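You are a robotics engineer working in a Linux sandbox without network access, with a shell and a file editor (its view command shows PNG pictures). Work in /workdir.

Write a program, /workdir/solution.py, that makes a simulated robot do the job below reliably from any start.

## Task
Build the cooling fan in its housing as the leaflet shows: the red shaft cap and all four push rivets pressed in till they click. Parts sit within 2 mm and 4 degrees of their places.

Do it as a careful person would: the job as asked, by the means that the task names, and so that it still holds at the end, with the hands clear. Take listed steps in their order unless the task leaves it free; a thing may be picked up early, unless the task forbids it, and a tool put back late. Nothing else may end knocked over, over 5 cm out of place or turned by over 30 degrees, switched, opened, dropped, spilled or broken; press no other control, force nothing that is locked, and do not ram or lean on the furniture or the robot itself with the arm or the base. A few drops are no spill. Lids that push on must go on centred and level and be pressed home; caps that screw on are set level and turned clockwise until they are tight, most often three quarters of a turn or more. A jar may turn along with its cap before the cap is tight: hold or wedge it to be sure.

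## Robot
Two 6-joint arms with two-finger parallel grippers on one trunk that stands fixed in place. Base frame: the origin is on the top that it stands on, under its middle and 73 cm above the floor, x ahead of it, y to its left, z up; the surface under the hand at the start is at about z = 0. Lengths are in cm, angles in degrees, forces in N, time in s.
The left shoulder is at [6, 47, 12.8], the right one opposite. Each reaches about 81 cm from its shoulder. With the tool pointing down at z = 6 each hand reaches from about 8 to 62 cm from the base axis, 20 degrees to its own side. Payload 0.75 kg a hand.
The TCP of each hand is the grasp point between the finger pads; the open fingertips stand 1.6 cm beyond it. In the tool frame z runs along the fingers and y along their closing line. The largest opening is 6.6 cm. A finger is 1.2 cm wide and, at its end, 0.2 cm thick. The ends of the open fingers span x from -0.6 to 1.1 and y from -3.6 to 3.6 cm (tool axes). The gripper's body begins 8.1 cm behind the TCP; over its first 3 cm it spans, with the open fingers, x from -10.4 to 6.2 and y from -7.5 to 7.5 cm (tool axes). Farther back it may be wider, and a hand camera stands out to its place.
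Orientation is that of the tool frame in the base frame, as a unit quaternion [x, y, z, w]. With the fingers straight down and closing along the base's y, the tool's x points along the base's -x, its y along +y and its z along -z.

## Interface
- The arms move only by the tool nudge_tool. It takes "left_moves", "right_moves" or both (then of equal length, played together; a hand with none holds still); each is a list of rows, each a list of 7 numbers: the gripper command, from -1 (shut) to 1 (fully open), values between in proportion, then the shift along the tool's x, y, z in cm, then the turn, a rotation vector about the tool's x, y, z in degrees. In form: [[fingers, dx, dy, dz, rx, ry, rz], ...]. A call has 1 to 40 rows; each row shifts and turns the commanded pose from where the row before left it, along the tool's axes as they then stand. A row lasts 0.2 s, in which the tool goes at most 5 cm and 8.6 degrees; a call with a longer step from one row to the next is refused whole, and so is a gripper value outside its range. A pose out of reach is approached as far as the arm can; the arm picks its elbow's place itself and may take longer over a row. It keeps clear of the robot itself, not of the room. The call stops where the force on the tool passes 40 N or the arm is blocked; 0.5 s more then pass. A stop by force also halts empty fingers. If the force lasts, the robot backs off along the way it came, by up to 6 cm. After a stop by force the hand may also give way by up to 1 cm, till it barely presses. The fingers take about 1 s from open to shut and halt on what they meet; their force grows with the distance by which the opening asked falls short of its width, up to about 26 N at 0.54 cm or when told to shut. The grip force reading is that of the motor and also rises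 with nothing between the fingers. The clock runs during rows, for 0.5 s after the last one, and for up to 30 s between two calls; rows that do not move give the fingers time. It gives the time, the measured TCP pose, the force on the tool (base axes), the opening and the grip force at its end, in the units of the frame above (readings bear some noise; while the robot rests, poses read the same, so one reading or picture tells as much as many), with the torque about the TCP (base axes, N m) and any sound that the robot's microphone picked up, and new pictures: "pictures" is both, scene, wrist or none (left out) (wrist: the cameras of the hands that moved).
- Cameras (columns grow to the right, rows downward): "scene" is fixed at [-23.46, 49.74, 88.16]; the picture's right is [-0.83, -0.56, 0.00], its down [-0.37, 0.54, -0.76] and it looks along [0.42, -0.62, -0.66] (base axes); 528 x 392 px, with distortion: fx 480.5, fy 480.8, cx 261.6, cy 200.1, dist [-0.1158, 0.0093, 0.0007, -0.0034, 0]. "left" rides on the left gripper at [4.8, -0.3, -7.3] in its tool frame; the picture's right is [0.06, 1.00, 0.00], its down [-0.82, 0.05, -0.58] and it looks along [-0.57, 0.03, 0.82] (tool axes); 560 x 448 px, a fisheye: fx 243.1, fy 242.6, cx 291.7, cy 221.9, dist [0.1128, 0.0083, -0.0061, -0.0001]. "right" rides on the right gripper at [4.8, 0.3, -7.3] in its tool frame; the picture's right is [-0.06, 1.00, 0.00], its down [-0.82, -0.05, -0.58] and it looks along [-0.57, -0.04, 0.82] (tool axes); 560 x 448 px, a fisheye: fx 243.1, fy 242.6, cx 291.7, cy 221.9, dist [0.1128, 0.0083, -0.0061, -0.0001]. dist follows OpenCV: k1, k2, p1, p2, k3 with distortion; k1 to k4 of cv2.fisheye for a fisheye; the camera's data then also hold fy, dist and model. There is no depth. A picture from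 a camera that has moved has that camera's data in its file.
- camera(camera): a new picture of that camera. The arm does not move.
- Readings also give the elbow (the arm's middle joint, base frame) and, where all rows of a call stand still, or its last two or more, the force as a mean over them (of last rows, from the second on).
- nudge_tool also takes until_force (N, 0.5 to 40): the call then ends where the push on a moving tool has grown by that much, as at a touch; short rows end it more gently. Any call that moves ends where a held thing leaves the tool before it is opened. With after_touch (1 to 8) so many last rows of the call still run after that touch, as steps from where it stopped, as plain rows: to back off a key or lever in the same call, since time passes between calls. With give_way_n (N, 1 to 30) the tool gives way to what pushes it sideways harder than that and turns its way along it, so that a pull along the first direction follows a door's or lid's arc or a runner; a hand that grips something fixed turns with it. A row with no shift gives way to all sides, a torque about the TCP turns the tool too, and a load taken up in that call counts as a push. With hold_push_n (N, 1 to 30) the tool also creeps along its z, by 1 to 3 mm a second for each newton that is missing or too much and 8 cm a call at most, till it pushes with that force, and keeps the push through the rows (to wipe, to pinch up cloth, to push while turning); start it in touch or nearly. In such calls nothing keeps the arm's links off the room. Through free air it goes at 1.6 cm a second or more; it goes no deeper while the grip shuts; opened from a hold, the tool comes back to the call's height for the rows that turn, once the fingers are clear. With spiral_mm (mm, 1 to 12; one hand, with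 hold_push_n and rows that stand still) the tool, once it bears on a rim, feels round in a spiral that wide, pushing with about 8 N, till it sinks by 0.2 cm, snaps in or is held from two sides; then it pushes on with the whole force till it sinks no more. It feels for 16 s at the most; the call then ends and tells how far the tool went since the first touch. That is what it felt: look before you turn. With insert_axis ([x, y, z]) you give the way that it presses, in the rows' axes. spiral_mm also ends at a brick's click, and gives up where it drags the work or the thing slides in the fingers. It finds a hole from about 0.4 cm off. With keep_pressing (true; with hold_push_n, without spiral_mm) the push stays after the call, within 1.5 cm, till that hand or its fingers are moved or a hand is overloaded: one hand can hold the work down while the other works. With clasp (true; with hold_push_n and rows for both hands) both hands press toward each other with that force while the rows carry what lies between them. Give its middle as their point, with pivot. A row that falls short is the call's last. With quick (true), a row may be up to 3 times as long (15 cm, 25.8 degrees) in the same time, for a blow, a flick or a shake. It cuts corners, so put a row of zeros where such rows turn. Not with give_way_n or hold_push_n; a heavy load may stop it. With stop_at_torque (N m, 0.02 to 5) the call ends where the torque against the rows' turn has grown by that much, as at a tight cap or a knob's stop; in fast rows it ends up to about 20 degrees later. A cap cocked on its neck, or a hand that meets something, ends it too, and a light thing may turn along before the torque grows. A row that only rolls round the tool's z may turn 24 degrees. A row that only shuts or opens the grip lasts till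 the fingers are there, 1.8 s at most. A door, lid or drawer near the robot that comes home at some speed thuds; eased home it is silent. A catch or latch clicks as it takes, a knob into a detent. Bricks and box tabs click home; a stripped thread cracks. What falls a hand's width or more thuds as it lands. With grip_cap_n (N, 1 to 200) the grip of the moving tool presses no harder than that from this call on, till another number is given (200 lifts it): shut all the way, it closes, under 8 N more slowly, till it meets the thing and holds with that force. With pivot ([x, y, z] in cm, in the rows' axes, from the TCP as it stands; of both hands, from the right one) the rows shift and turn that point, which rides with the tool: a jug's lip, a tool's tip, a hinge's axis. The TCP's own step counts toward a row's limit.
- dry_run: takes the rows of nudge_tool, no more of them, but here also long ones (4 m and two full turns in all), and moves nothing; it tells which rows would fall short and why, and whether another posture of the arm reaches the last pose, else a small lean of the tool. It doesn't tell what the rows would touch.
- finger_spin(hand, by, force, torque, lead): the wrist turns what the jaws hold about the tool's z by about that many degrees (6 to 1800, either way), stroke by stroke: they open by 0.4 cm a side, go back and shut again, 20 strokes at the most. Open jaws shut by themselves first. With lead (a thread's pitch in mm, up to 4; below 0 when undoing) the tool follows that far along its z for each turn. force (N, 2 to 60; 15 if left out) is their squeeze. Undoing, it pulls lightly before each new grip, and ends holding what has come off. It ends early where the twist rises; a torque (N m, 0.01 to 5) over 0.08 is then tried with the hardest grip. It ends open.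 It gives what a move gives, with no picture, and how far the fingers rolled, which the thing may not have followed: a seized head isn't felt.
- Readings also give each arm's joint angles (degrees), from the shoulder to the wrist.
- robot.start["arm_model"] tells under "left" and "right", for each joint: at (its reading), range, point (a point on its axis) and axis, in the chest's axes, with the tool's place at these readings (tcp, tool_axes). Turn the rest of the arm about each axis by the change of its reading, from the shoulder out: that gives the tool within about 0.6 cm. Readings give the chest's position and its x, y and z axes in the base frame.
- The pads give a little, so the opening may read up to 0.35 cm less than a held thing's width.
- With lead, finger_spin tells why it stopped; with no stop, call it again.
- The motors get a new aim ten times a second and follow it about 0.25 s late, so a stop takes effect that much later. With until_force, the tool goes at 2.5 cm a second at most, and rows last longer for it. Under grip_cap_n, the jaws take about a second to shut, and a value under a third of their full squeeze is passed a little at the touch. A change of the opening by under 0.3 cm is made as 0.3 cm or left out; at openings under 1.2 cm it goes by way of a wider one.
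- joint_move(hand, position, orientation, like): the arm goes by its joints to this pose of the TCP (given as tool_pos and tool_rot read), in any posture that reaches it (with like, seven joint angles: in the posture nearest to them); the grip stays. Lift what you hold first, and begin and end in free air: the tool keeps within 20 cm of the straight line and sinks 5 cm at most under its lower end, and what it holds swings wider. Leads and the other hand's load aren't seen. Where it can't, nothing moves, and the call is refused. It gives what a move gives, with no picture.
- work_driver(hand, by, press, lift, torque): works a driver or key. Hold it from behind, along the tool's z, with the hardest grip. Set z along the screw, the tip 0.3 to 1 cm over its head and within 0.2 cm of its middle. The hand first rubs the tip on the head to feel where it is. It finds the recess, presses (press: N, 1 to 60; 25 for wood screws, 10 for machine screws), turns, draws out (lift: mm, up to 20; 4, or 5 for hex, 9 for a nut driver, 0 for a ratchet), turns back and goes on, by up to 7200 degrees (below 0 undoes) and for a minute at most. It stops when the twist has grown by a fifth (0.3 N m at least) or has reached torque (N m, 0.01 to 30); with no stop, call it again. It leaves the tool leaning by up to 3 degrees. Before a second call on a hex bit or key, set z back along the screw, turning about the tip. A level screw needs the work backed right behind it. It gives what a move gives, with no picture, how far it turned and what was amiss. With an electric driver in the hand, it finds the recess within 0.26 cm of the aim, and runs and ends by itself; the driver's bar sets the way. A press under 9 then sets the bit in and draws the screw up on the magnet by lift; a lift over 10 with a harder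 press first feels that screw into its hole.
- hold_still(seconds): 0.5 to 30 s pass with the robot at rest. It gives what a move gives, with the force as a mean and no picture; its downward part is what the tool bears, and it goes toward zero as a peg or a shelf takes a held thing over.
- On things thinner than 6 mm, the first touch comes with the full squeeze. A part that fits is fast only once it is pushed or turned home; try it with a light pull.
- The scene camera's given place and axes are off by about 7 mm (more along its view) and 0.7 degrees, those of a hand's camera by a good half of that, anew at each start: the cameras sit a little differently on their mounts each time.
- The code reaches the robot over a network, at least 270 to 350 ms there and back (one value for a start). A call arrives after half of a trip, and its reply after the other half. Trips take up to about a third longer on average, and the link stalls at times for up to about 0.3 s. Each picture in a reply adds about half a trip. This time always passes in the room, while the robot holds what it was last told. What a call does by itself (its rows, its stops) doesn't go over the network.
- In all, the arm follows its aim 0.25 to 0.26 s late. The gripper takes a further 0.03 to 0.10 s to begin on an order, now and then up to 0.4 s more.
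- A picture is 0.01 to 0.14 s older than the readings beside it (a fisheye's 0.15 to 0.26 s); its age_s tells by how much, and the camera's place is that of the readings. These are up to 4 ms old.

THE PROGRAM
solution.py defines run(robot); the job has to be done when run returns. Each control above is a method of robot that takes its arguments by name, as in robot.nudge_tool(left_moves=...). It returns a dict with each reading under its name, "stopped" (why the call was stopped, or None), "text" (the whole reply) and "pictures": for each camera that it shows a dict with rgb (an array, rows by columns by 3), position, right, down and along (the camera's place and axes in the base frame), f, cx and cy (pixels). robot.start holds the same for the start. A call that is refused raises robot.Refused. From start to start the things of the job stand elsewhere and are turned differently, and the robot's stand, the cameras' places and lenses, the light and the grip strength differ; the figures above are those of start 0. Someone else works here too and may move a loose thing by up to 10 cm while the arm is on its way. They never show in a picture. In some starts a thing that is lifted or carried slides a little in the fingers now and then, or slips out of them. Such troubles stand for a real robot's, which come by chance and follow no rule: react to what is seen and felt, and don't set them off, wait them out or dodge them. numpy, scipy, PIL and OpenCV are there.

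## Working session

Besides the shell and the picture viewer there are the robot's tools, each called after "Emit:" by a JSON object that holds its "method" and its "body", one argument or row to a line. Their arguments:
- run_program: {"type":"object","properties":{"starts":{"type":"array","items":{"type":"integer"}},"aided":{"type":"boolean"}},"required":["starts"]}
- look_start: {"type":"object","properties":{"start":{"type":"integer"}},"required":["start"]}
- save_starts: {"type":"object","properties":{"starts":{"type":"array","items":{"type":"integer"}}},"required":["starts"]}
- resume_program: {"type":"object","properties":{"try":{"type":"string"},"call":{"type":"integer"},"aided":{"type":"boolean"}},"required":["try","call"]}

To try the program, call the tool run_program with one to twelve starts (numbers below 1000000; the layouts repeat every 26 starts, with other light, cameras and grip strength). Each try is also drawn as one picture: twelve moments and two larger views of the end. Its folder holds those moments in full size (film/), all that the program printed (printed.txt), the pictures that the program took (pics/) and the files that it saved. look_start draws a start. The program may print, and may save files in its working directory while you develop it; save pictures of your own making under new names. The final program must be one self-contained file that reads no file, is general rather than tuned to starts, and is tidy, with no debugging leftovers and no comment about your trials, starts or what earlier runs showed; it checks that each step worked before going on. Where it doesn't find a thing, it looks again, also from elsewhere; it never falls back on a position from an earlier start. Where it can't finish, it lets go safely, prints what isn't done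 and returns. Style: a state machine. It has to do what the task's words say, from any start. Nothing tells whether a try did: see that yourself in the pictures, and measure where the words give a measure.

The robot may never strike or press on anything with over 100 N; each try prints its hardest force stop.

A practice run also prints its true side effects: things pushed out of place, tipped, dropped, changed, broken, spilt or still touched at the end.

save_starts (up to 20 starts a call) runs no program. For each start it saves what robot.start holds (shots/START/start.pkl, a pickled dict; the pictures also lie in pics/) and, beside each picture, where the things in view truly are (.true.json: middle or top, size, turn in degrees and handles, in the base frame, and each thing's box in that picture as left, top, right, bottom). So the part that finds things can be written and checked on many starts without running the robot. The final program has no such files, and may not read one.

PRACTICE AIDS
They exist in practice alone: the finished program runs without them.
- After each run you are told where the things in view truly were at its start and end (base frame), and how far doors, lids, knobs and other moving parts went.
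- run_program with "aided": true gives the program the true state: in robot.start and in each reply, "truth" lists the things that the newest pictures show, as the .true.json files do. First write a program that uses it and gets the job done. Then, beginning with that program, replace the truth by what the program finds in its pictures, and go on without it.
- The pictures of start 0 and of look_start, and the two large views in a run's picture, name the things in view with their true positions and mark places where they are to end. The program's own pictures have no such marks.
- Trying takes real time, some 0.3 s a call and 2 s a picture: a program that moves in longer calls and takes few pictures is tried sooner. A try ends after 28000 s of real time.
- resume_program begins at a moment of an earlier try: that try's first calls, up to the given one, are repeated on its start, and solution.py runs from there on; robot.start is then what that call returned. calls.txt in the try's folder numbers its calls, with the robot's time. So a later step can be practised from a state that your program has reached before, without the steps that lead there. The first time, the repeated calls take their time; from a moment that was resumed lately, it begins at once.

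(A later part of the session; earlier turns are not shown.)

View /workdir/runs/002_start1/pics/000_scene.png

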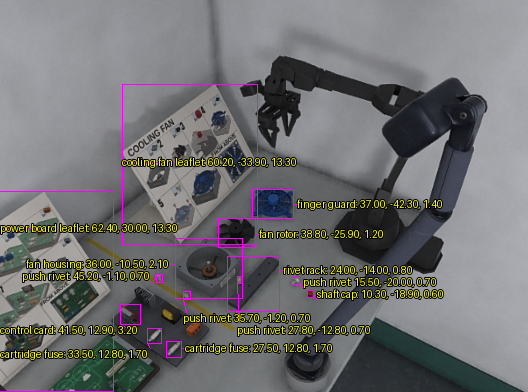

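```bash
cd /workdir; cat > survey.py <<'E'
import json,pickle,numpy as np,cv2
for s in range(26):
    seen={}
    for c in ['scene','right','left']:
        for t in json.load(open(f'shots/{s}/pics/000_{c}.true.json'))['things']:
            seen[(t['name'],tuple(t['centre']))]=t
    d=pickle.load(open(f'shots/{s}/start.pkl','rb'))
    print('---',s,d['left_tool_pos'],d['right_tool_pos'],d['pictures']['scene']['position'],d['chest position'])
    for (n,c),t in sorted(seen.items()):
        if any(k in n for k in ['fan','guard','shaft','rivet']):
            print('  ',n,c,t['size'],t['yaw'],t['tilt'],t['foot_top_z'], {k:v for k,v in t.items() if k not in('name','centre','size','yaw','tilt','foot_top_z','box')} or '')
    print('   others:',sorted(set(n for n,c in seen if not any(k in n for k in ['fan','guard','shaft','rivet']))))
ims=[pickle.load(open(f'shots/{s}/start.pkl','rb'))['pictures']['scene']['rgb'] for s in range(26)]
for k in range(3):
    l=ims[k*9:k*9+9]
    while len(l)<9:l.append(np.zeros_like(ims[0]))
    cv2.imwrite(f'/tmp/scenes{k}.png',np.vstack([np.hstack(l[i*3:i*3+3]) for i in range(3)])[:,:,::-1])
E
python3 survey.py
```

```text
--- 0 [39.44, 47.19, 20.18] [33.55, -46.15, 31.89] [-23.46  49.74  88.16] [0.0, -0.0, 12.8]
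   cooling fan leaflet (56.9, -22.8, 13.3) [42.0, 19.3, 26.5] -91.0 0 [0.0, 26.5] 
   fan housing (29.7, -3.3, 2.1) [12.4, 12.4, 4.2] 82.0 0 [0.0, 4.2] 
   fan rotor (37.2, -20.0, 1.2) [10.7, 10.8, 2.4] -90.0 0 [0.0, 2.4] 
   finger guard (31.7, -41.8, 1.4) [11.8, 11.8, 2.7] -52.0 0 [0.0, 2.7] 
   push rivet (14.9, -23.2, 0.7) [1.3, 1.3, 2.1] -159.0 90 [0.0, 1.3] 
   push rivet (19.6, 4.3, 0.7) [1.3, 1.3, 2.1] -92.0 90 [0.0, 1.3] 
   push rivet (24.3, -21.1, 0.7) [1.3, 1.3, 2.1] -47.0 90 [0.0, 1.3] 
   push rivet (39.9, -8.2, 0.7) [1.3, 1.3, 2.1] -178.0 90 [0.0, 1.3] 
   shaft cap (10.5, -9.7, 0.6) [1.6, 1.6, 1.1] 146.0 0 [0.0, 1.1] 
   others: ['cartridge fuse', 'control card', 'finned rectifier', 'grey parts pad', 'pink parts pad', 'power board leaflet']
--- 1 [39.59, 47.12, 25.62] [34.49, -41.21, 26.33] [-21.58  49.04  97.07] [-0.02, 0.0, 12.8]
   cooling fan leaflet (60.2, -33.9, 13.3) [42.0, 19.3, 26.5] -86.0 0 [0.0, 26.5] 
   fan housing (36.0, -10.5, 2.1) [12.4, 12.4, 4.2] -90.0 0 [0.0, 4.2] 
   fan rotor (38.8, -25.9, 1.2) [10.7, 10.8, 2.4] -76.0 0 [0.0, 2.4] 
   finger guard (37.0, -42.3, 1.4) [11.8, 11.8, 2.7] 120.0 0 [0.0, 2.7] 
   push rivet (15.5, -20.0, 0.7) [1.3, 1.3, 2.1] 73.0 90 [0.0, 1.3] 
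   push rivet (27.8, -12.8, 0.7) [1.3, 1.3, 2.1] -54.0 90 [0.0, 1.3] 
   push rivet (35.7, -1.2, 0.7) [1.3, 1.3, 2.1] -90.0 90 [0.0, 1.3] 
   push rivet (45.2, -1.1, 0.7) [1.3, 1.3, 2.1] 149.0 90 [0.0, 1.3] 
   rivet rack (24.0, -14.0, 0.8) [18.0, 3.6, 1.5] -90.0 0 [0.0, 1.5] 
   shaft cap (10.3, -18.9, 0.6) [1.6, 1.6, 1.1] -50.0 0 [0.0, 1.1] 
   others: ['cartridge fuse', 'contact tip rack', 'control card', 'pink parts pad', 'power board leaflet']
--- 2 [39.52, 46.92, 23.73] [33.53, -45.79, 24.42] [-31.55  57.96  71.  ] [-0.01, -0.0, 12.8]
   cooling fan leaflet (57.3, -23.9, 13.3) [42.0, 19.3, 26.5] -90.0 0 [0.0, 26.5] 
   fan housing (36.1, -6.6, 2.1) [12.4, 12.4, 4.2] -102.0 0 [0.0, 4.2] 
   fan rotor (33.9, -21.7, 1.2) [10.7, 10.8, 2.4] -90.0 0 [0.0, 2.4] 
   finger guard (26.7, -39.0, 1.4) [11.8, 11.8, 2.7] -42.0 0 [0.0, 2.7] 
   push rivet (21.8, -24.4, 0.7) [1.3, 1.3, 2.1] 152.0 90 [0.0, 1.3] 
   push rivet (23.2, -7.2, 0.7) [1.3, 1.3, 2.1] 146.0 90 [0.0, 1.3] 
   push rivet (38.9, 3.7, 0.7) [1.3, 1.3, 2.1] 87.0 90 [0.0, 1.3] 
   push rivet (41.8, -34.2, 0.7) [1.3, 1.3, 2.1] 91.0 90 [0.0, 1.3] 
   shaft cap (11.5, -7.0, 0.6) [1.6, 1.6, 1.1] 160.0 0 [0.0, 1.1] 
   others: ['cartridge fuse', 'control card', 'finned rectifier', 'grey parts pad', 'pink parts pad', 'power board leaflet']
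--- 3 [39.65, 47.1, 29.82] [29.29, -29.91, 30.52] [-40.06  60.11  69.09] [0.01, 0.02, 12.78]
   cooling fan leaflet (57.1, -26.6, 13.3) [42.0, 19.3, 26.5] -91.0 0 [0.0, 26.5] 
   fan housing (32.7, -8.9, 2.1) [12.4, 12.4, 4.2] 110.0 0 [0.0, 4.2] 
   fan rotor (32.2, -24.9, 1.2) [10.7, 10.8, 2.4] -104.0 0 [0.0, 2.4] 
   finger guard (27.6, -41.6, 1.4) [11.8, 11.8, 2.7] 1.0 0 [0.0, 2.7] 
   push rivet (11.6, -8.5, 0.7) [1.3, 1.3, 2.1] 150.0 90 [0.0, 1.3] 
   push rivet (11.8, -24.2, 0.7) [1.3, 1.3, 2.1] -96.0 90 [0.0, 1.3] 
   push rivet (13.3, 1.9, 0.7) [1.3, 1.3, 2.1] -45.0 90 [0.0, 1.3] 
   push rivet (43.4, -21.9, 0.7) [1.3, 1.3, 2.1] -37.0 90 [0.0, 1.3] 
   rivet rack (19.0, -14.0, 0.8) [18.0, 3.6, 1.5] -90.0 0 [0.0, 1.5] 
   shaft cap (37.4, -34.1, 0.6) [1.6, 1.6, 1.1] -60.0 0 [0.0, 1.1] 
   others: ['contact tip rack', 'control card', 'pink parts pad', 'power board leaflet']
--- 4 [39.69, 46.89, 28.75] [29.46, -37.56, 29.37] [-21.6   55.46  90.85] [-0.0, 0.0, 12.8]
   cooling fan leaflet (53.9, -21.9, 13.3) [42.0, 19.3, 26.5] -91.0 0 [0.0, 26.5] 
   fan housing (34.9, -2.7, 2.1) [12.4, 12.4, 4.2] 11.0 0 [0.0, 4.2] 
   fan rotor (31.0, -17.7, 1.2) [10.7, 10.8, 2.4] -88.0 0 [0.0, 2.4] 
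   finger guard (31.7, -38.3, 1.4) [11.8, 11.8, 2.7] -125.0 0 [0.0, 2.7] 
   push rivet (14.5, 2.6, 0.7) [1.3, 1.3, 2.1] 115.0 90 [0.0, 1.3] 
   push rivet (15.2, -32.5, 0.7) [1.3, 1.3, 2.1] 179.0 90 [0.0, 1.3] 
   push rivet (15.8, -19.5, 0.7) [1.3, 1.3, 2.1] 28.0 90 [0.0, 1.3] 
   push rivet (39.9, -15.6, 0.7) [1.3, 1.3, 2.1] 6.0 90 [0.0, 1.3] 
   rivet rack (19.0, -9.0, 0.8) [18.0, 3.6, 1.5] -90.0 0 [0.0, 1.5] 
   shaft cap (24.2, 4.9, 0.6) [1.6, 1.6, 1.1] -178.0 0 [0.0, 1.1] 
   others: ['cartridge fuse', 'control card', 'finned rectifier', 'pink parts pad', 'power board leaflet']
--- 5 [39.44, 47.12, 20.2] [30.87, -33.79, 32.88] [-16.25  50.43  97.58] [-0.01, 0.01, 12.79]
   cooling fan leaflet (57.4, -22.0, 13.3) [42.0, 19.3, 26.5] -90.0 0 [0.0, 26.5] 
   fan housing (35.7, -3.2, 2.1) [12.4, 12.4, 4.2] -176.0 0 [0.0, 4.2] 
   fan rotor (31.3, -17.9, 1.2) [10.7, 10.8, 2.4] -89.0 0 [0.0, 2.4] 
   finger guard (33.1, -41.2, 1.4) [11.8, 11.8, 2.7] 16.0 0 [0.0, 2.7] 
   push rivet (4.7, -13.3, 0.7) [1.3, 1.3, 2.1] 150.0 90 [0.0, 1.3] 
   push rivet (12.3, -6.2, 0.7) [1.3, 1.3, 2.1] -5.0 90 [0.0, 1.3] 
   push rivet (12.6, -28.8, 0.7) [1.3, 1.3, 2.1] -10.0 90 [0.0, 1.3] 
   push rivet (15.2, -10.6, 0.7) [1.3, 1.3, 2.1] -48.0 90 [0.0, 1.3] 
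   shaft cap (24.1, 2.9, 0.6) [1.6, 1.6, 1.1] -31.0 0 [0.0, 1.1] 
   others: ['cartridge fuse', 'control card', 'finned rectifier', 'grey parts pad', 'pink parts pad', 'power board leaflet']
--- 6 [28.77, 0.64, 21.91] [32.82, -34.74, 24.83] [ -8.25 -26.59  97.55] [-0.01, 0.01, 12.78]
   cooling fan leaflet (59.8, -28.1, 13.3) [42.0, 19.3, 26.5] -90.0 0 [0.0, 26.5] 
   fan housing (37.0, -10.9, 2.1) [12.4, 12.4, 4.2] 92.0 0 [0.0, 4.2] 
   fan rotor (35.8, -26.5, 1.2) [10.7, 10.8, 2.4] -83.0 0 [0.0, 2.4] 
   finger guard (27.7, -45.0, 1.4) [11.8, 11.8, 2.7] 154.0 0 [0.0, 2.7] 
   push rivet (14.4, -11.5, 0.7) [1.3, 1.3, 2.1] 101.0 90 [0.0, 1.3] 
   push rivet (18.0, -16.1, 0.7) [1.3, 1.3, 2.1] -130.0 90 [0.0, 1.3] 
   push rivet (44.7, -1.3, 0.7) [1.3, 1.3, 2.1] -35.0 90 [0.0, 1.3] 
   rivet rack (24.0, -14.0, 0.8) [18.0, 3.6, 1.5] -90.0 0 [0.0, 1.5] 
   shaft cap (41.4, -39.4, 0.6) [1.6, 1.6, 1.1] 128.0 0 [0.0, 1.1] 
   others: ['board transformer', 'cartridge fuse', 'control card', 'finned rectifier', 'grey parts pad', 'terminal block']
--- 7 [39.46, 46.89, 20.22] [27.06, -32.0, 35.02] [-13.25  62.6   88.44] [-0.01, -0.0, 12.8]
   fan housing (30.0, -7.2, 2.1) [12.4, 12.4, 4.2] -99.0 0 [0.0, 4.2] 
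   fan rotor (31.1, -23.8, 1.2) [10.7, 10.8, 2.4] -90.0 0 [0.0, 2.4] 
   finger guard (30.1, -39.8, 1.4) [11.8, 11.8, 2.7] 169.0 0 [0.0, 2.7] 
   push rivet (10.9, -30.6, 0.7) [1.3, 1.3, 2.1] 10.0 90 [0.0, 1.3] 
   push rivet (11.7, -26.3, 0.7) [1.3, 1.3, 2.1] 8.0 90 [0.0, 1.3] 
   push rivet (32.6, 3.7, 0.7) [1.3, 1.3, 2.1] 151.0 90 [0.0, 1.3] 
   push rivet (43.1, -29.1, 0.7) [1.3, 1.3, 2.1] -109.0 90 [0.0, 1.3] 
   shaft cap (9.2, -22.6, 0.6) [1.6, 1.6, 1.1] -138.0 0 [0.0, 1.1] 
   others: ['board transformer', 'cartridge fuse', 'control card', 'finned rectifier', 'grey parts pad', 'pink parts pad', 'power board leaflet']
--- 8 [39.47, 47.11, 20.21] [30.43, -36.68, 33.71] [-26.95  59.64  77.11] [-0.01, -0.02, 12.82]
   cooling fan leaflet (57.5, -23.4, 13.3) [42.0, 19.3, 26.5] -89.0 0 [0.0, 26.5] 
   fan housing (37.6, -1.5, 2.1) [12.4, 12.4, 4.2] 71.0 0 [0.0, 4.2] 
   fan rotor (36.1, -21.9, 1.2) [10.7, 10.8, 2.4] -93.0 0 [0.0, 2.4] 
   finger guard (27.4, -38.0, 1.4) [11.8, 11.8, 2.7] -101.0 0 [0.0, 2.7] 
   push rivet (17.8, -34.5, 0.7) [1.3, 1.3, 2.1] 116.0 90 [0.0, 1.3] 
   push rivet (23.6, -6.3, 0.7) [1.3, 1.3, 2.1] -34.0 90 [0.0, 1.3] 
   push rivet (23.6, -1.3, 0.7) [1.3, 1.3, 2.1] 17.0 90 [0.0, 1.3] 
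   push rivet (25.8, -23.2, 0.7) [1.3, 1.3, 2.1] -33.0 90 [0.0, 1.3] 
   shaft cap (42.5, -39.7, 0.6) [1.6, 1.6, 1.1] 132.0 0 [0.0, 1.1] 
   others: ['cartridge fuse', 'control card', 'finned rectifier', 'grey parts pad', 'pink parts pad', 'power board leaflet']
--- 9 [28.7, 1.52, 21.95] [33.16, -31.0, 27.74] [-32.21  31.52  48.85] [0.01, -0.0, 12.81]
   fan housing (39.5, -0.3, 2.1) [12.4, 12.4, 4.2] 177.0 0 [0.0, 4.2] 
   fan rotor (41.0, -23.1, 1.2) [10.7, 10.8, 2.4] -95.0 0 [0.0, 2.4] 
   finger guard (25.6, -32.4, 1.4) [11.8, 11.8, 2.7] -176.0 0 [0.0, 2.7] 
   push rivet (17.7, -19.9, 0.7) [1.3, 1.3, 2.1] 21.0 90 [0.0, 1.3] 
   push rivet (31.9, -21.5, 0.7) [1.3, 1.3, 2.1] -123.0 90 [0.0, 1.3] 
   push rivet (37.4, -14.1, 0.7) [1.3, 1.3, 2.1] 125.0 90 [0.0, 1.3] 
   push rivet (42.6, -12.0, 0.7) [1.3, 1.3, 2.1] -81.0 90 [0.0, 1.3] 
   rivet rack (24.0, -9.0, 0.8) [18.0, 3.6, 1.5] -90.0 0 [0.0, 1.5] 
   shaft cap (15.4, -9.4, 0.6) [1.6, 1.6, 1.1] 129.0 0 [0.0, 1.1] 
   others: ['board transformer', 'cartridge fuse', 'control card', 'finned rectifier', 'grey parts pad', 'terminal block']
--- 10 [35.01, 3.78, 21.93] [32.48, -36.1, 25.83] [-16.24  29.19  76.21] [0.0, -0.0, 12.78]
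   fan housing (35.6, -5.4, 2.1) [12.4, 12.4, 4.2] 89.0 0 [0.0, 4.2] 
   fan rotor (39.2, -23.8, 1.2) [10.7, 10.8, 2.4] -92.0 0 [0.0, 2.4] 
   finger guard (32.0, -39.6, 1.4) [11.8, 11.8, 2.7] 24.0 0 [0.0, 2.7] 
   push rivet (11.4, 1.1, 0.7) [1.3, 1.3, 2.1] -43.0 90 [0.0, 1.3] 
   push rivet (19.2, -2.2, 0.7) [1.3, 1.3, 2.1] 148.0 90 [0.0, 1.3] 
   push rivet (20.6, -27.4, 0.7) [1.3, 1.3, 2.1] 137.0 90 [0.0, 1.3] 
   push rivet (30.5, -18.0, 0.7) [1.3, 1.3, 2.1] -52.0 90 [0.0, 1.3] 
   rivet rack (24.0, -9.0, 0.8) [18.0, 3.6, 1.5] -90.0 0 [0.0, 1.5] 
   shaft cap (43.6, -37.1, 0.6) [1.6, 1.6, 1.1] 116.0 0 [0.0, 1.1] 
   others: ['board transformer', 'cartridge fuse', 'control card', 'finned rectifier', 'grey parts pad', 'terminal block']
--- 11 [39.44, 46.85, 20.15] [31.69, -44.09, 32.6] [-16.98  45.05  92.77] [-0.02, -0.0, 12.8]
   cooling fan leaflet (57.1, -22.7, 13.3) [42.0, 19.3, 26.5] -90.0 0 [0.0, 26.5] 
   fan housing (37.8, -3.4, 2.1) [12.4, 12.4, 4.2] 19.0 0 [0.0, 4.2] 
   fan rotor (36.1, -21.4, 1.2) [10.7, 10.8, 2.4] -72.0 0 [0.0, 2.4] 
   finger guard (18.8, -29.9, 1.4) [11.8, 11.8, 2.7] 8.0 0 [0.0, 2.7] 
   push rivet (13.1, -0.9, 0.7) [1.3, 1.3, 2.1] 159.0 90 [0.0, 1.3] 
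   push rivet (14.5, -18.7, 0.7) [1.3, 1.3, 2.1] 65.0 90 [0.0, 1.3] 
   push rivet (25.5, -9.0, 0.7) [1.3, 1.3, 2.1] -66.0 90 [0.0, 1.3] 
   push rivet (41.7, -32.8, 0.7) [1.3, 1.3, 2.1] -2.0 90 [0.0, 1.3] 
   shaft cap (7.2, -8.9, 0.6) [1.6, 1.6, 1.1] -82.0 0 [0.0, 1.1] 
   others: ['cartridge fuse', 'control card', 'finned rectifier', 'grey parts pad', 'pink parts pad', 'power board leaflet']
--- 12 [39.64, 47.12, 28.78] [35.06, -37.07, 29.51] [-22.19  56.01  95.73] [-0.0, -0.0, 12.8]
   cooling fan leaflet (57.4, -22.0, 13.3) [42.0, 19.3, 26.5] -90.0 0 [0.0, 26.5] 
   fan housing (36.8, -3.4, 2.1) [12.4, 12.4, 4.2] -161.0 0 [0.0, 4.2] 
   fan rotor (31.3, -18.4, 1.2) [10.7, 10.8, 2.4] -89.0 0 [0.0, 2.4] 
   finger guard (37.8, -40.6, 1.4) [11.8, 11.8, 2.7] -145.0 0 [0.0, 2.7] 
   push rivet (9.8, -11.6, 0.7) [1.3, 1.3, 2.1] -39.0 90 [0.0, 1.3] 
   push rivet (13.3, -26.3, 0.7) [1.3, 1.3, 2.1] 172.0 90 [0.0, 1.3] 
   push rivet (26.3, 1.7, 0.7) [1.3, 1.3, 2.1] 104.0 90 [0.0, 1.3] 
   push rivet (35.5, -26.6, 0.7) [1.3, 1.3, 2.1] -13.0 90 [0.0, 1.3] 
   rivet rack (19.0, -9.0, 0.8) [18.0, 3.6, 1.5] -90.0 0 [0.0, 1.5] 
   shaft cap (6.9, -23.5, 0.6) [1.6, 1.6, 1.1] 83.0 0 [0.0, 1.1] 
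   others: ['cartridge fuse', 'control card', 'finned rectifier', 'pink parts pad', 'power board leaflet']
--- 13 [34.7, 6.22, 21.98] [33.67, -30.24, 27.2] [-20.41  29.48  64.68] [0.02, 0.02, 12.8]
   fan housing (42.7, -6.4, 2.1) [12.4, 12.4, 4.2] 89.0 0 [0.0, 4.2] 
   fan rotor (41.3, -20.8, 1.2) [10.7, 10.8, 2.4] -98.0 0 [0.0, 2.4] 
   finger guard (42.3, -37.0, 1.4) [11.8, 11.8, 2.7] 107.0 0 [0.0, 2.7] 
   push rivet (26.2, 4.0, 0.7) [1.3, 1.3, 2.1] 59.0 90 [0.0, 1.3] 
   push rivet (29.3, -12.8, 0.7) [1.3, 1.3, 2.1] 101.0 90 [0.0, 1.3] 
   push rivet (30.0, -25.0, 0.7) [1.3, 1.3, 2.1] 101.0 90 [0.0, 1.3] 
   push rivet (30.9, -2.2, 0.7) [1.3, 1.3, 2.1] 90.0 90 [0.0, 1.3] 
   rivet rack (24.0, -9.0, 0.8) [18.0, 3.6, 1.5] -90.0 0 [0.0, 1.5] 
   shaft cap (17.4, -25.0, 0.6) [1.6, 1.6, 1.1] 91.0 0 [0.0, 1.1] 
   others: ['board transformer', 'cartridge fuse', 'control card', 'finned rectifier', 'grey parts pad', 'terminal block']
--- 14 [39.45, 46.98, 20.22] [35.28, -37.04, 31.46] [-24.2   52.77  80.61] [0.0, -0.01, 12.82]
   cooling fan leaflet (61.7, -22.6, 13.3) [42.0, 19.3, 26.5] -90.0 0 [0.0, 26.5] 
   fan housing (43.4, -3.3, 2.1) [12.4, 12.4, 4.2] 83.0 0 [0.0, 4.2] 
   fan rotor (42.4, -19.3, 1.2) [10.7, 10.8, 2.4] -107.0 0 [0.0, 2.4] 
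   finger guard (27.3, -40.1, 1.4) [11.8, 11.8, 2.7] -5.0 0 [0.0, 2.7] 
   push rivet (17.5, -17.5, 0.7) [1.3, 1.3, 2.1] -108.0 90 [0.0, 1.3] 
   push rivet (21.6, 9.6, 0.7) [1.3, 1.3, 2.1] -149.0 90 [0.0, 1.3] 
   push rivet (22.1, -22.4, 0.7) [1.3, 1.3, 2.1] -98.0 90 [0.0, 1.3] 
   push rivet (32.2, -0.5, 0.7) [1.3, 1.3, 2.1] 148.0 90 [0.0, 1.3] 
   shaft cap (30.9, -24.3, 0.6) [1.6, 1.6, 1.1] 71.0 0 [0.0, 1.1] 
   others: ['cartridge fuse', 'control card', 'finned rectifier', 'grey parts pad', 'pink parts pad', 'power board leaflet']
--- 15 [39.43, 46.95, 20.21] [32.35, -45.66, 31.6] [ -4.75  29.17 109.17] [-0.0, 0.0, 12.79]
   cooling fan leaflet (57.1, -23.5, 13.3) [42.0, 19.3, 26.5] -91.0 0 [0.0, 26.5] 
   fan housing (36.0, -4.4, 2.1) [12.4, 12.4, 4.2] -51.0 0 [0.0, 4.2] 
   fan rotor (35.6, -21.6, 1.2) [10.7, 10.8, 2.4] -71.0 0 [0.0, 2.4] 
   finger guard (30.0, -36.5, 1.4) [11.8, 11.8, 2.7] -90.0 0 [0.0, 2.7] 
   push rivet (6.7, -28.9, 0.7) [1.3, 1.3, 2.1] -152.0 90 [0.0, 1.3] 
   push rivet (18.2, 5.5, 0.7) [1.3, 1.3, 2.1] 136.0 90 [0.0, 1.3] 
   push rivet (23.5, -21.5, 0.7) [1.3, 1.3, 2.1] -24.0 90 [0.0, 1.3] 
   push rivet (24.2, -5.7, 0.7) [1.3, 1.3, 2.1] 79.0 90 [0.0, 1.3] 
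   shaft cap (21.4, -45.4, 0.6) [1.6, 1.6, 1.1] -65.0 0 [0.0, 1.1] 
   others: ['cartridge fuse', 'control card', 'finned rectifier', 'grey parts pad', 'pink parts pad', 'power board leaflet']
--- 16 [39.47, 46.89, 20.19] [27.67, -31.38, 33.19] [ -2.48 -26.4  113.25] [-0.0, 0.0, 12.8]
   cooling fan leaflet (55.9, -29.9, 13.3) [42.0, 19.3, 26.5] -86.0 0 [0.0, 26.5] 
   fan housing (34.8, -5.1, 2.1) [12.4, 12.4, 4.2] -68.0 0 [0.0, 4.2] 
   fan rotor (36.0, -22.2, 1.2) [10.7, 10.8, 2.4] -88.0 0 [0.0, 2.4] 
   finger guard (32.4, -37.7, 1.4) [11.8, 11.8, 2.7] -56.0 0 [0.0, 2.7] 
   push rivet (11.2, -20.1, 0.7) [1.3, 1.3, 2.1] -178.0 90 [0.0, 1.3] 
   push rivet (13.8, -30.4, 0.7) [1.3, 1.3, 2.1] 99.0 90 [0.0, 1.3] 
   push rivet (15.0, -12.0, 0.7) [1.3, 1.3, 2.1] 114.0 90 [0.0, 1.3] 
   push rivet (23.1, -8.8, 0.7) [1.3, 1.3, 2.1] -97.0 90 [0.0, 1.3] 
   shaft cap (10.5, -5.6, 0.6) [1.6, 1.6, 1.1] 37.0 0 [0.0, 1.1] 
   others: ['cartridge fuse', 'control card', 'finned rectifier', 'grey parts pad', 'pink parts pad', 'power board leaflet']
--- 17 [34.77, 5.64, 21.95] [43.31, -39.53, 22.19] [-24.41  31.77  57.82] [0.0, 0.0, 12.8]
   cooling fan leaflet (61.8, -25.0, 13.3) [42.0, 19.3, 26.5] -92.0 0 [0.0, 26.5] 
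   fan housing (41.3, -3.5, 2.1) [12.4, 12.4, 4.2] -23.0 0 [0.0, 4.2] 
   fan rotor (41.9, -22.0, 1.2) [10.7, 10.8, 2.4] -95.0 0 [0.0, 2.4] 
   finger guard (27.6, -42.7, 1.4) [11.8, 11.8, 2.7] -134.0 0 [0.0, 2.7] 
   push rivet (12.3, 1.5, 0.7) [1.3, 1.3, 2.1] 4.0 90 [0.0, 1.3] 
   push rivet (17.5, -2.3, 0.7) [1.3, 1.3, 2.1] -126.0 90 [0.0, 1.3] 
   push rivet (29.0, 4.6, 0.7) [1.3, 1.3, 2.1] 36.0 90 [0.0, 1.3] 
   push rivet (31.1, -27.1, 0.7) [1.3, 1.3, 2.1] 102.0 90 [0.0, 1.3] 
   shaft cap (42.1, -34.2, 0.6) [1.6, 1.6, 1.1] -63.0 0 [0.0, 1.1] 
   others: ['board transformer', 'cartridge fuse', 'control card', 'finned rectifier', 'grey parts pad', 'terminal block']
--- 18 [35.11, 3.14, 21.96] [27.36, -31.77, 33.29] [-11.93  33.81  77.64] [-0.01, -0.01, 12.81]
   fan housing (30.8, -4.7, 2.1) [12.4, 12.4, 4.2] -87.0 0 [0.0, 4.2] 
   fan rotor (34.3, -23.9, 1.2) [10.7, 10.8, 2.4] -96.0 0 [0.0, 2.4] 
   finger guard (12.2, -28.9, 1.4) [11.8, 11.8, 2.7] 2.0 0 [0.0, 2.7] 
   push rivet (12.6, 0.2, 0.7) [1.3, 1.3, 2.1] 136.0 90 [0.0, 1.3] 
   push rivet (13.4, -6.6, 0.7) [1.3, 1.3, 2.1] -93.0 90 [0.0, 1.3] 
   push rivet (17.6, 4.7, 0.7) [1.3, 1.3, 2.1] 119.0 90 [0.0, 1.3] 
   push rivet (31.9, -35.6, 0.7) [1.3, 1.3, 2.1] 178.0 90 [0.0, 1.3] 
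   rivet rack (19.0, -9.0, 0.8) [18.0, 3.6, 1.5] -90.0 0 [0.0, 1.5] 
   shaft cap (26.2, -14.7, 0.6) [1.6, 1.6, 1.1] 11.0 0 [0.0, 1.1] 
   others: ['board transformer', 'cartridge fuse', 'control card', 'finned rectifier', 'grey parts pad', 'terminal block']
--- 19 [28.79, -0.53, 21.79] [36.18, -40.94, 30.23] [-23.73  41.69  59.44] [-0.01, -0.01, 12.8]
   fan housing (29.7, -1.2, 2.1) [12.4, 12.4, 4.2] -96.0 0 [0.0, 4.2] 
   fan rotor (36.4, -15.2, 1.2) [10.7, 10.8, 2.4] -91.0 0 [0.0, 2.4] 
   finger guard (35.7, -45.3, 1.4) [11.8, 11.8, 2.7] 70.0 0 [0.0, 2.7] 
   push rivet (10.1, 0.4, 0.7) [1.3, 1.3, 2.1] -122.0 90 [0.0, 1.3] 
   push rivet (11.3, -8.7, 0.7) [1.3, 1.3, 2.1] 58.0 90 [0.0, 1.3] 
   push rivet (14.4, -34.4, 0.7) [1.3, 1.3, 2.1] 138.0 90 [0.0, 1.3] 
   push rivet (29.7, -31.9, 0.7) [1.3, 1.3, 2.1] -149.0 90 [0.0, 1.3] 
   rivet rack (19.0, -9.0, 0.8) [18.0, 3.6, 1.5] -90.0 0 [0.0, 1.5] 
   shaft cap (28.0, -13.0, 0.6) [1.6, 1.6, 1.1] -172.0 0 [0.0, 1.1] 
   others: ['board transformer', 'cartridge fuse', 'control card', 'finned rectifier', 'grey parts pad', 'terminal block']
--- 20 [39.69, 46.79, 29.77] [37.66, -44.92, 30.44] [-6.63 45.4  98.56] [-0.01, -0.0, 12.79]
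   cooling fan leaflet (57.4, -22.0, 13.3) [42.0, 19.3, 26.5] -90.0 0 [0.0, 26.5] 
   fan housing (30.2, -0.8, 2.1) [12.4, 12.4, 4.2] -92.0 0 [0.0, 4.2] 
   fan rotor (37.4, -22.4, 1.2) [10.7, 10.8, 2.4] -107.0 0 [0.0, 2.4] 
   finger guard (29.7, -43.4, 1.4) [11.8, 11.8, 2.7] -113.0 0 [0.0, 2.7] 
   push rivet (12.1, -17.2, 0.7) [1.3, 1.3, 2.1] -164.0 90 [0.0, 1.3] 
   push rivet (19.2, -24.0, 0.7) [1.3, 1.3, 2.1] 34.0 90 [0.0, 1.3] 
   push rivet (25.0, -31.4, 0.7) [1.3, 1.3, 2.1] 4.0 90 [0.0, 1.3] 
   push rivet (25.1, -27.6, 0.7) [1.3, 1.3, 2.1] -153.0 90 [0.0, 1.3] 
   shaft cap (28.0, -17.9, 0.6) [1.6, 1.6, 1.1] -150.0 0 [0.0, 1.1] 
   others: ['cartridge fuse', 'control card', 'finned rectifier', 'grey parts pad', 'pink parts pad', 'power board leaflet']
--- 21 [28.73, -0.06, 21.94] [31.69, -33.28, 27.16] [-51.73  54.61  80.44] [0.0, 0.0, 12.79]
   fan housing (35.2, -2.2, 2.1) [12.4, 12.4, 4.2] -107.0 0 [0.0, 4.2] 
   fan rotor (36.4, -20.4, 1.2) [10.7, 10.8, 2.4] -84.0 0 [0.0, 2.4] 
   finger guard (36.4, -35.7, 1.4) [11.8, 11.8, 2.7] 83.0 0 [0.0, 2.7] 
   push rivet (12.2, 0.3, 0.7) [1.3, 1.3, 2.1] 33.0 90 [0.0, 1.3] 
   push rivet (14.0, -34.0, 0.7) [1.3, 1.3, 2.1] 90.0 90 [0.0, 1.3] 
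   push rivet (24.9, 1.8, 0.7) [1.3, 1.3, 2.1] 75.0 90 [0.0, 1.3] 
   push rivet (27.0, -15.6, 0.7) [1.3, 1.3, 2.1] -14.0 90 [0.0, 1.3] 
   rivet rack (19.0, -9.0, 0.8) [18.0, 3.6, 1.5] -90.0 0 [0.0, 1.5] 
   shaft cap (24.8, -21.6, 0.6) [1.6, 1.6, 1.1] -31.0 0 [0.0, 1.1] 
   others: ['board transformer', 'cartridge fuse', 'control card', 'finned rectifier', 'grey parts pad', 'terminal block']
--- 22 [39.43, 47.14, 20.19] [30.29, -40.05, 34.39] [-10.87  49.95  99.01] [-0.02, -0.0, 12.8]
   fan housing (39.0, -3.2, 2.1) [12.4, 12.4, 4.2] 54.0 0 [0.0, 4.2] 
   fan rotor (38.7, -20.6, 1.2) [10.7, 10.8, 2.4] -110.0 0 [0.0, 2.4] 
   finger guard (39.8, -40.5, 1.4) [11.8, 11.8, 2.7] 122.0 0 [0.0, 2.7] 
   push rivet (9.0, -13.0, 0.7) [1.3, 1.3, 2.1] 102.0 90 [0.0, 1.3] 
   push rivet (19.4, -8.6, 0.7) [1.3, 1.3, 2.1] -9.0 90 [0.0, 1.3] 
   push rivet (22.7, -22.0, 0.7) [1.3, 1.3, 2.1] 89.0 90 [0.0, 1.3] 
   push rivet (27.3, -3.3, 0.7) [1.3, 1.3, 2.1] -8.0 90 [0.0, 1.3] 
   shaft cap (14.9, -21.9, 0.6) [1.6, 1.6, 1.1] 1.0 0 [0.0, 1.1] 
   others: ['board transformer', 'cartridge fuse', 'control card', 'finned rectifier', 'grey parts pad', 'pink parts pad', 'power board leaflet']
--- 23 [28.8, -0.45, 22.38] [38.31, -40.14, 29.31] [-17.85  20.57  82.19] [0.0, -0.01, 12.78]
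   fan housing (31.4, -4.3, 2.1) [12.4, 12.4, 4.2] -35.0 0 [0.0, 4.2] 
   fan rotor (34.5, -21.5, 1.2) [10.7, 10.8, 2.4] -90.0 0 [0.0, 2.4] 
   finger guard (35.3, -35.0, 1.4) [11.8, 11.8, 2.7] 93.0 0 [0.0, 2.7] 
   push rivet (12.6, -9.1, 0.7) [1.3, 1.3, 2.1] 27.0 90 [0.0, 1.3] 
   push rivet (24.6, -15.6, 0.7) [1.3, 1.3, 2.1] 3.0 90 [0.0, 1.3] 
   push rivet (25.9, -20.6, 0.7) [1.3, 1.3, 2.1] -26.0 90 [0.0, 1.3] 
   push rivet (42.6, -23.3, 0.7) [1.3, 1.3, 2.1] 91.0 90 [0.0, 1.3] 
   rivet rack (19.0, -9.0, 0.8) [18.0, 3.6, 1.5] -90.0 0 [0.0, 1.5] 
   shaft cap (43.7, -0.3, 0.6) [1.6, 1.6, 1.1] 166.0 0 [0.0, 1.1] 
   others: ['board transformer', 'cartridge fuse', 'control card', 'finned rectifier', 'grey parts pad', 'terminal block']
--- 24 [28.75, 1.03, 21.85] [34.63, -30.26, 24.83] [-10.04 -13.17  94.86] [-0.0, 0.0, 12.8]
   fan housing (36.6, -4.0, 2.1) [12.4, 12.4, 4.2] -87.0 0 [0.0, 4.2] 
   fan rotor (39.5, -18.4, 1.2) [10.7, 10.8, 2.4] -85.0 0 [0.0, 2.4] 
   finger guard (24.7, -34.3, 1.4) [11.8, 11.8, 2.7] -106.0 0 [0.0, 2.7] 
   push rivet (17.6, -10.7, 0.7) [1.3, 1.3, 2.1] 149.0 90 [0.0, 1.3] 
   push rivet (26.6, 5.1, 0.7) [1.3, 1.3, 2.1] -12.0 90 [0.0, 1.3] 
   push rivet (27.0, -11.5, 0.7) [1.3, 1.3, 2.1] -79.0 90 [0.0, 1.3] 
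   push rivet (45.9, -6.4, 0.7) [1.3, 1.3, 2.1] -130.0 90 [0.0, 1.3] 
   rivet rack (24.0, -9.0, 0.8) [18.0, 3.6, 1.5] -90.0 0 [0.0, 1.5] 
   shaft cap (42.6, -38.3, 0.6) [1.6, 1.6, 1.1] 144.0 0 [0.0, 1.1] 
   others: ['board transformer', 'cartridge fuse', 'control card', 'finned rectifier', 'grey parts pad', 'terminal block']
--- 25 [28.75, 1.32, 21.86] [38.38, -37.56, 22.22] [-25.29  32.75  70.58] [0.01, 0.01, 12.79]
   fan housing (33.0, -1.6, 2.1) [12.4, 12.4, 4.2] -62.0 0 [0.0, 4.2] 
   fan rotor (35.2, -20.2, 1.2) [10.7, 10.8, 2.4] -84.0 0 [0.0, 2.4] 
   finger guard (20.2, -28.4, 1.4) [11.8, 11.8, 2.7] 13.0 0 [0.0, 2.7] 
   push rivet (13.8, -14.1, 0.7) [1.3, 1.3, 2.1] 29.0 90 [0.0, 1.3] 
   push rivet (26.3, -13.8, 0.7) [1.3, 1.3, 2.1] -14.0 90 [0.0, 1.3] 
   push rivet (32.6, -29.3, 0.7) [1.3, 1.3, 2.1] 143.0 90 [0.0, 1.3] 
   push rivet (37.1, -11.9, 0.7) [1.3, 1.3, 2.1] -174.0 90 [0.0, 1.3] 
   rivet rack (19.0, -9.0, 0.8) [18.0, 3.6, 1.5] -90.0 0 [0.0, 1.5] 
   shaft cap (9.0, -12.6, 0.6) [1.6, 1.6, 1.1] -130.0 0 [0.0, 1.1] 
   others: ['board transformer', 'cartridge fuse', 'control card', 'finned rectifier', 'grey parts pad', 'terminal block']
```

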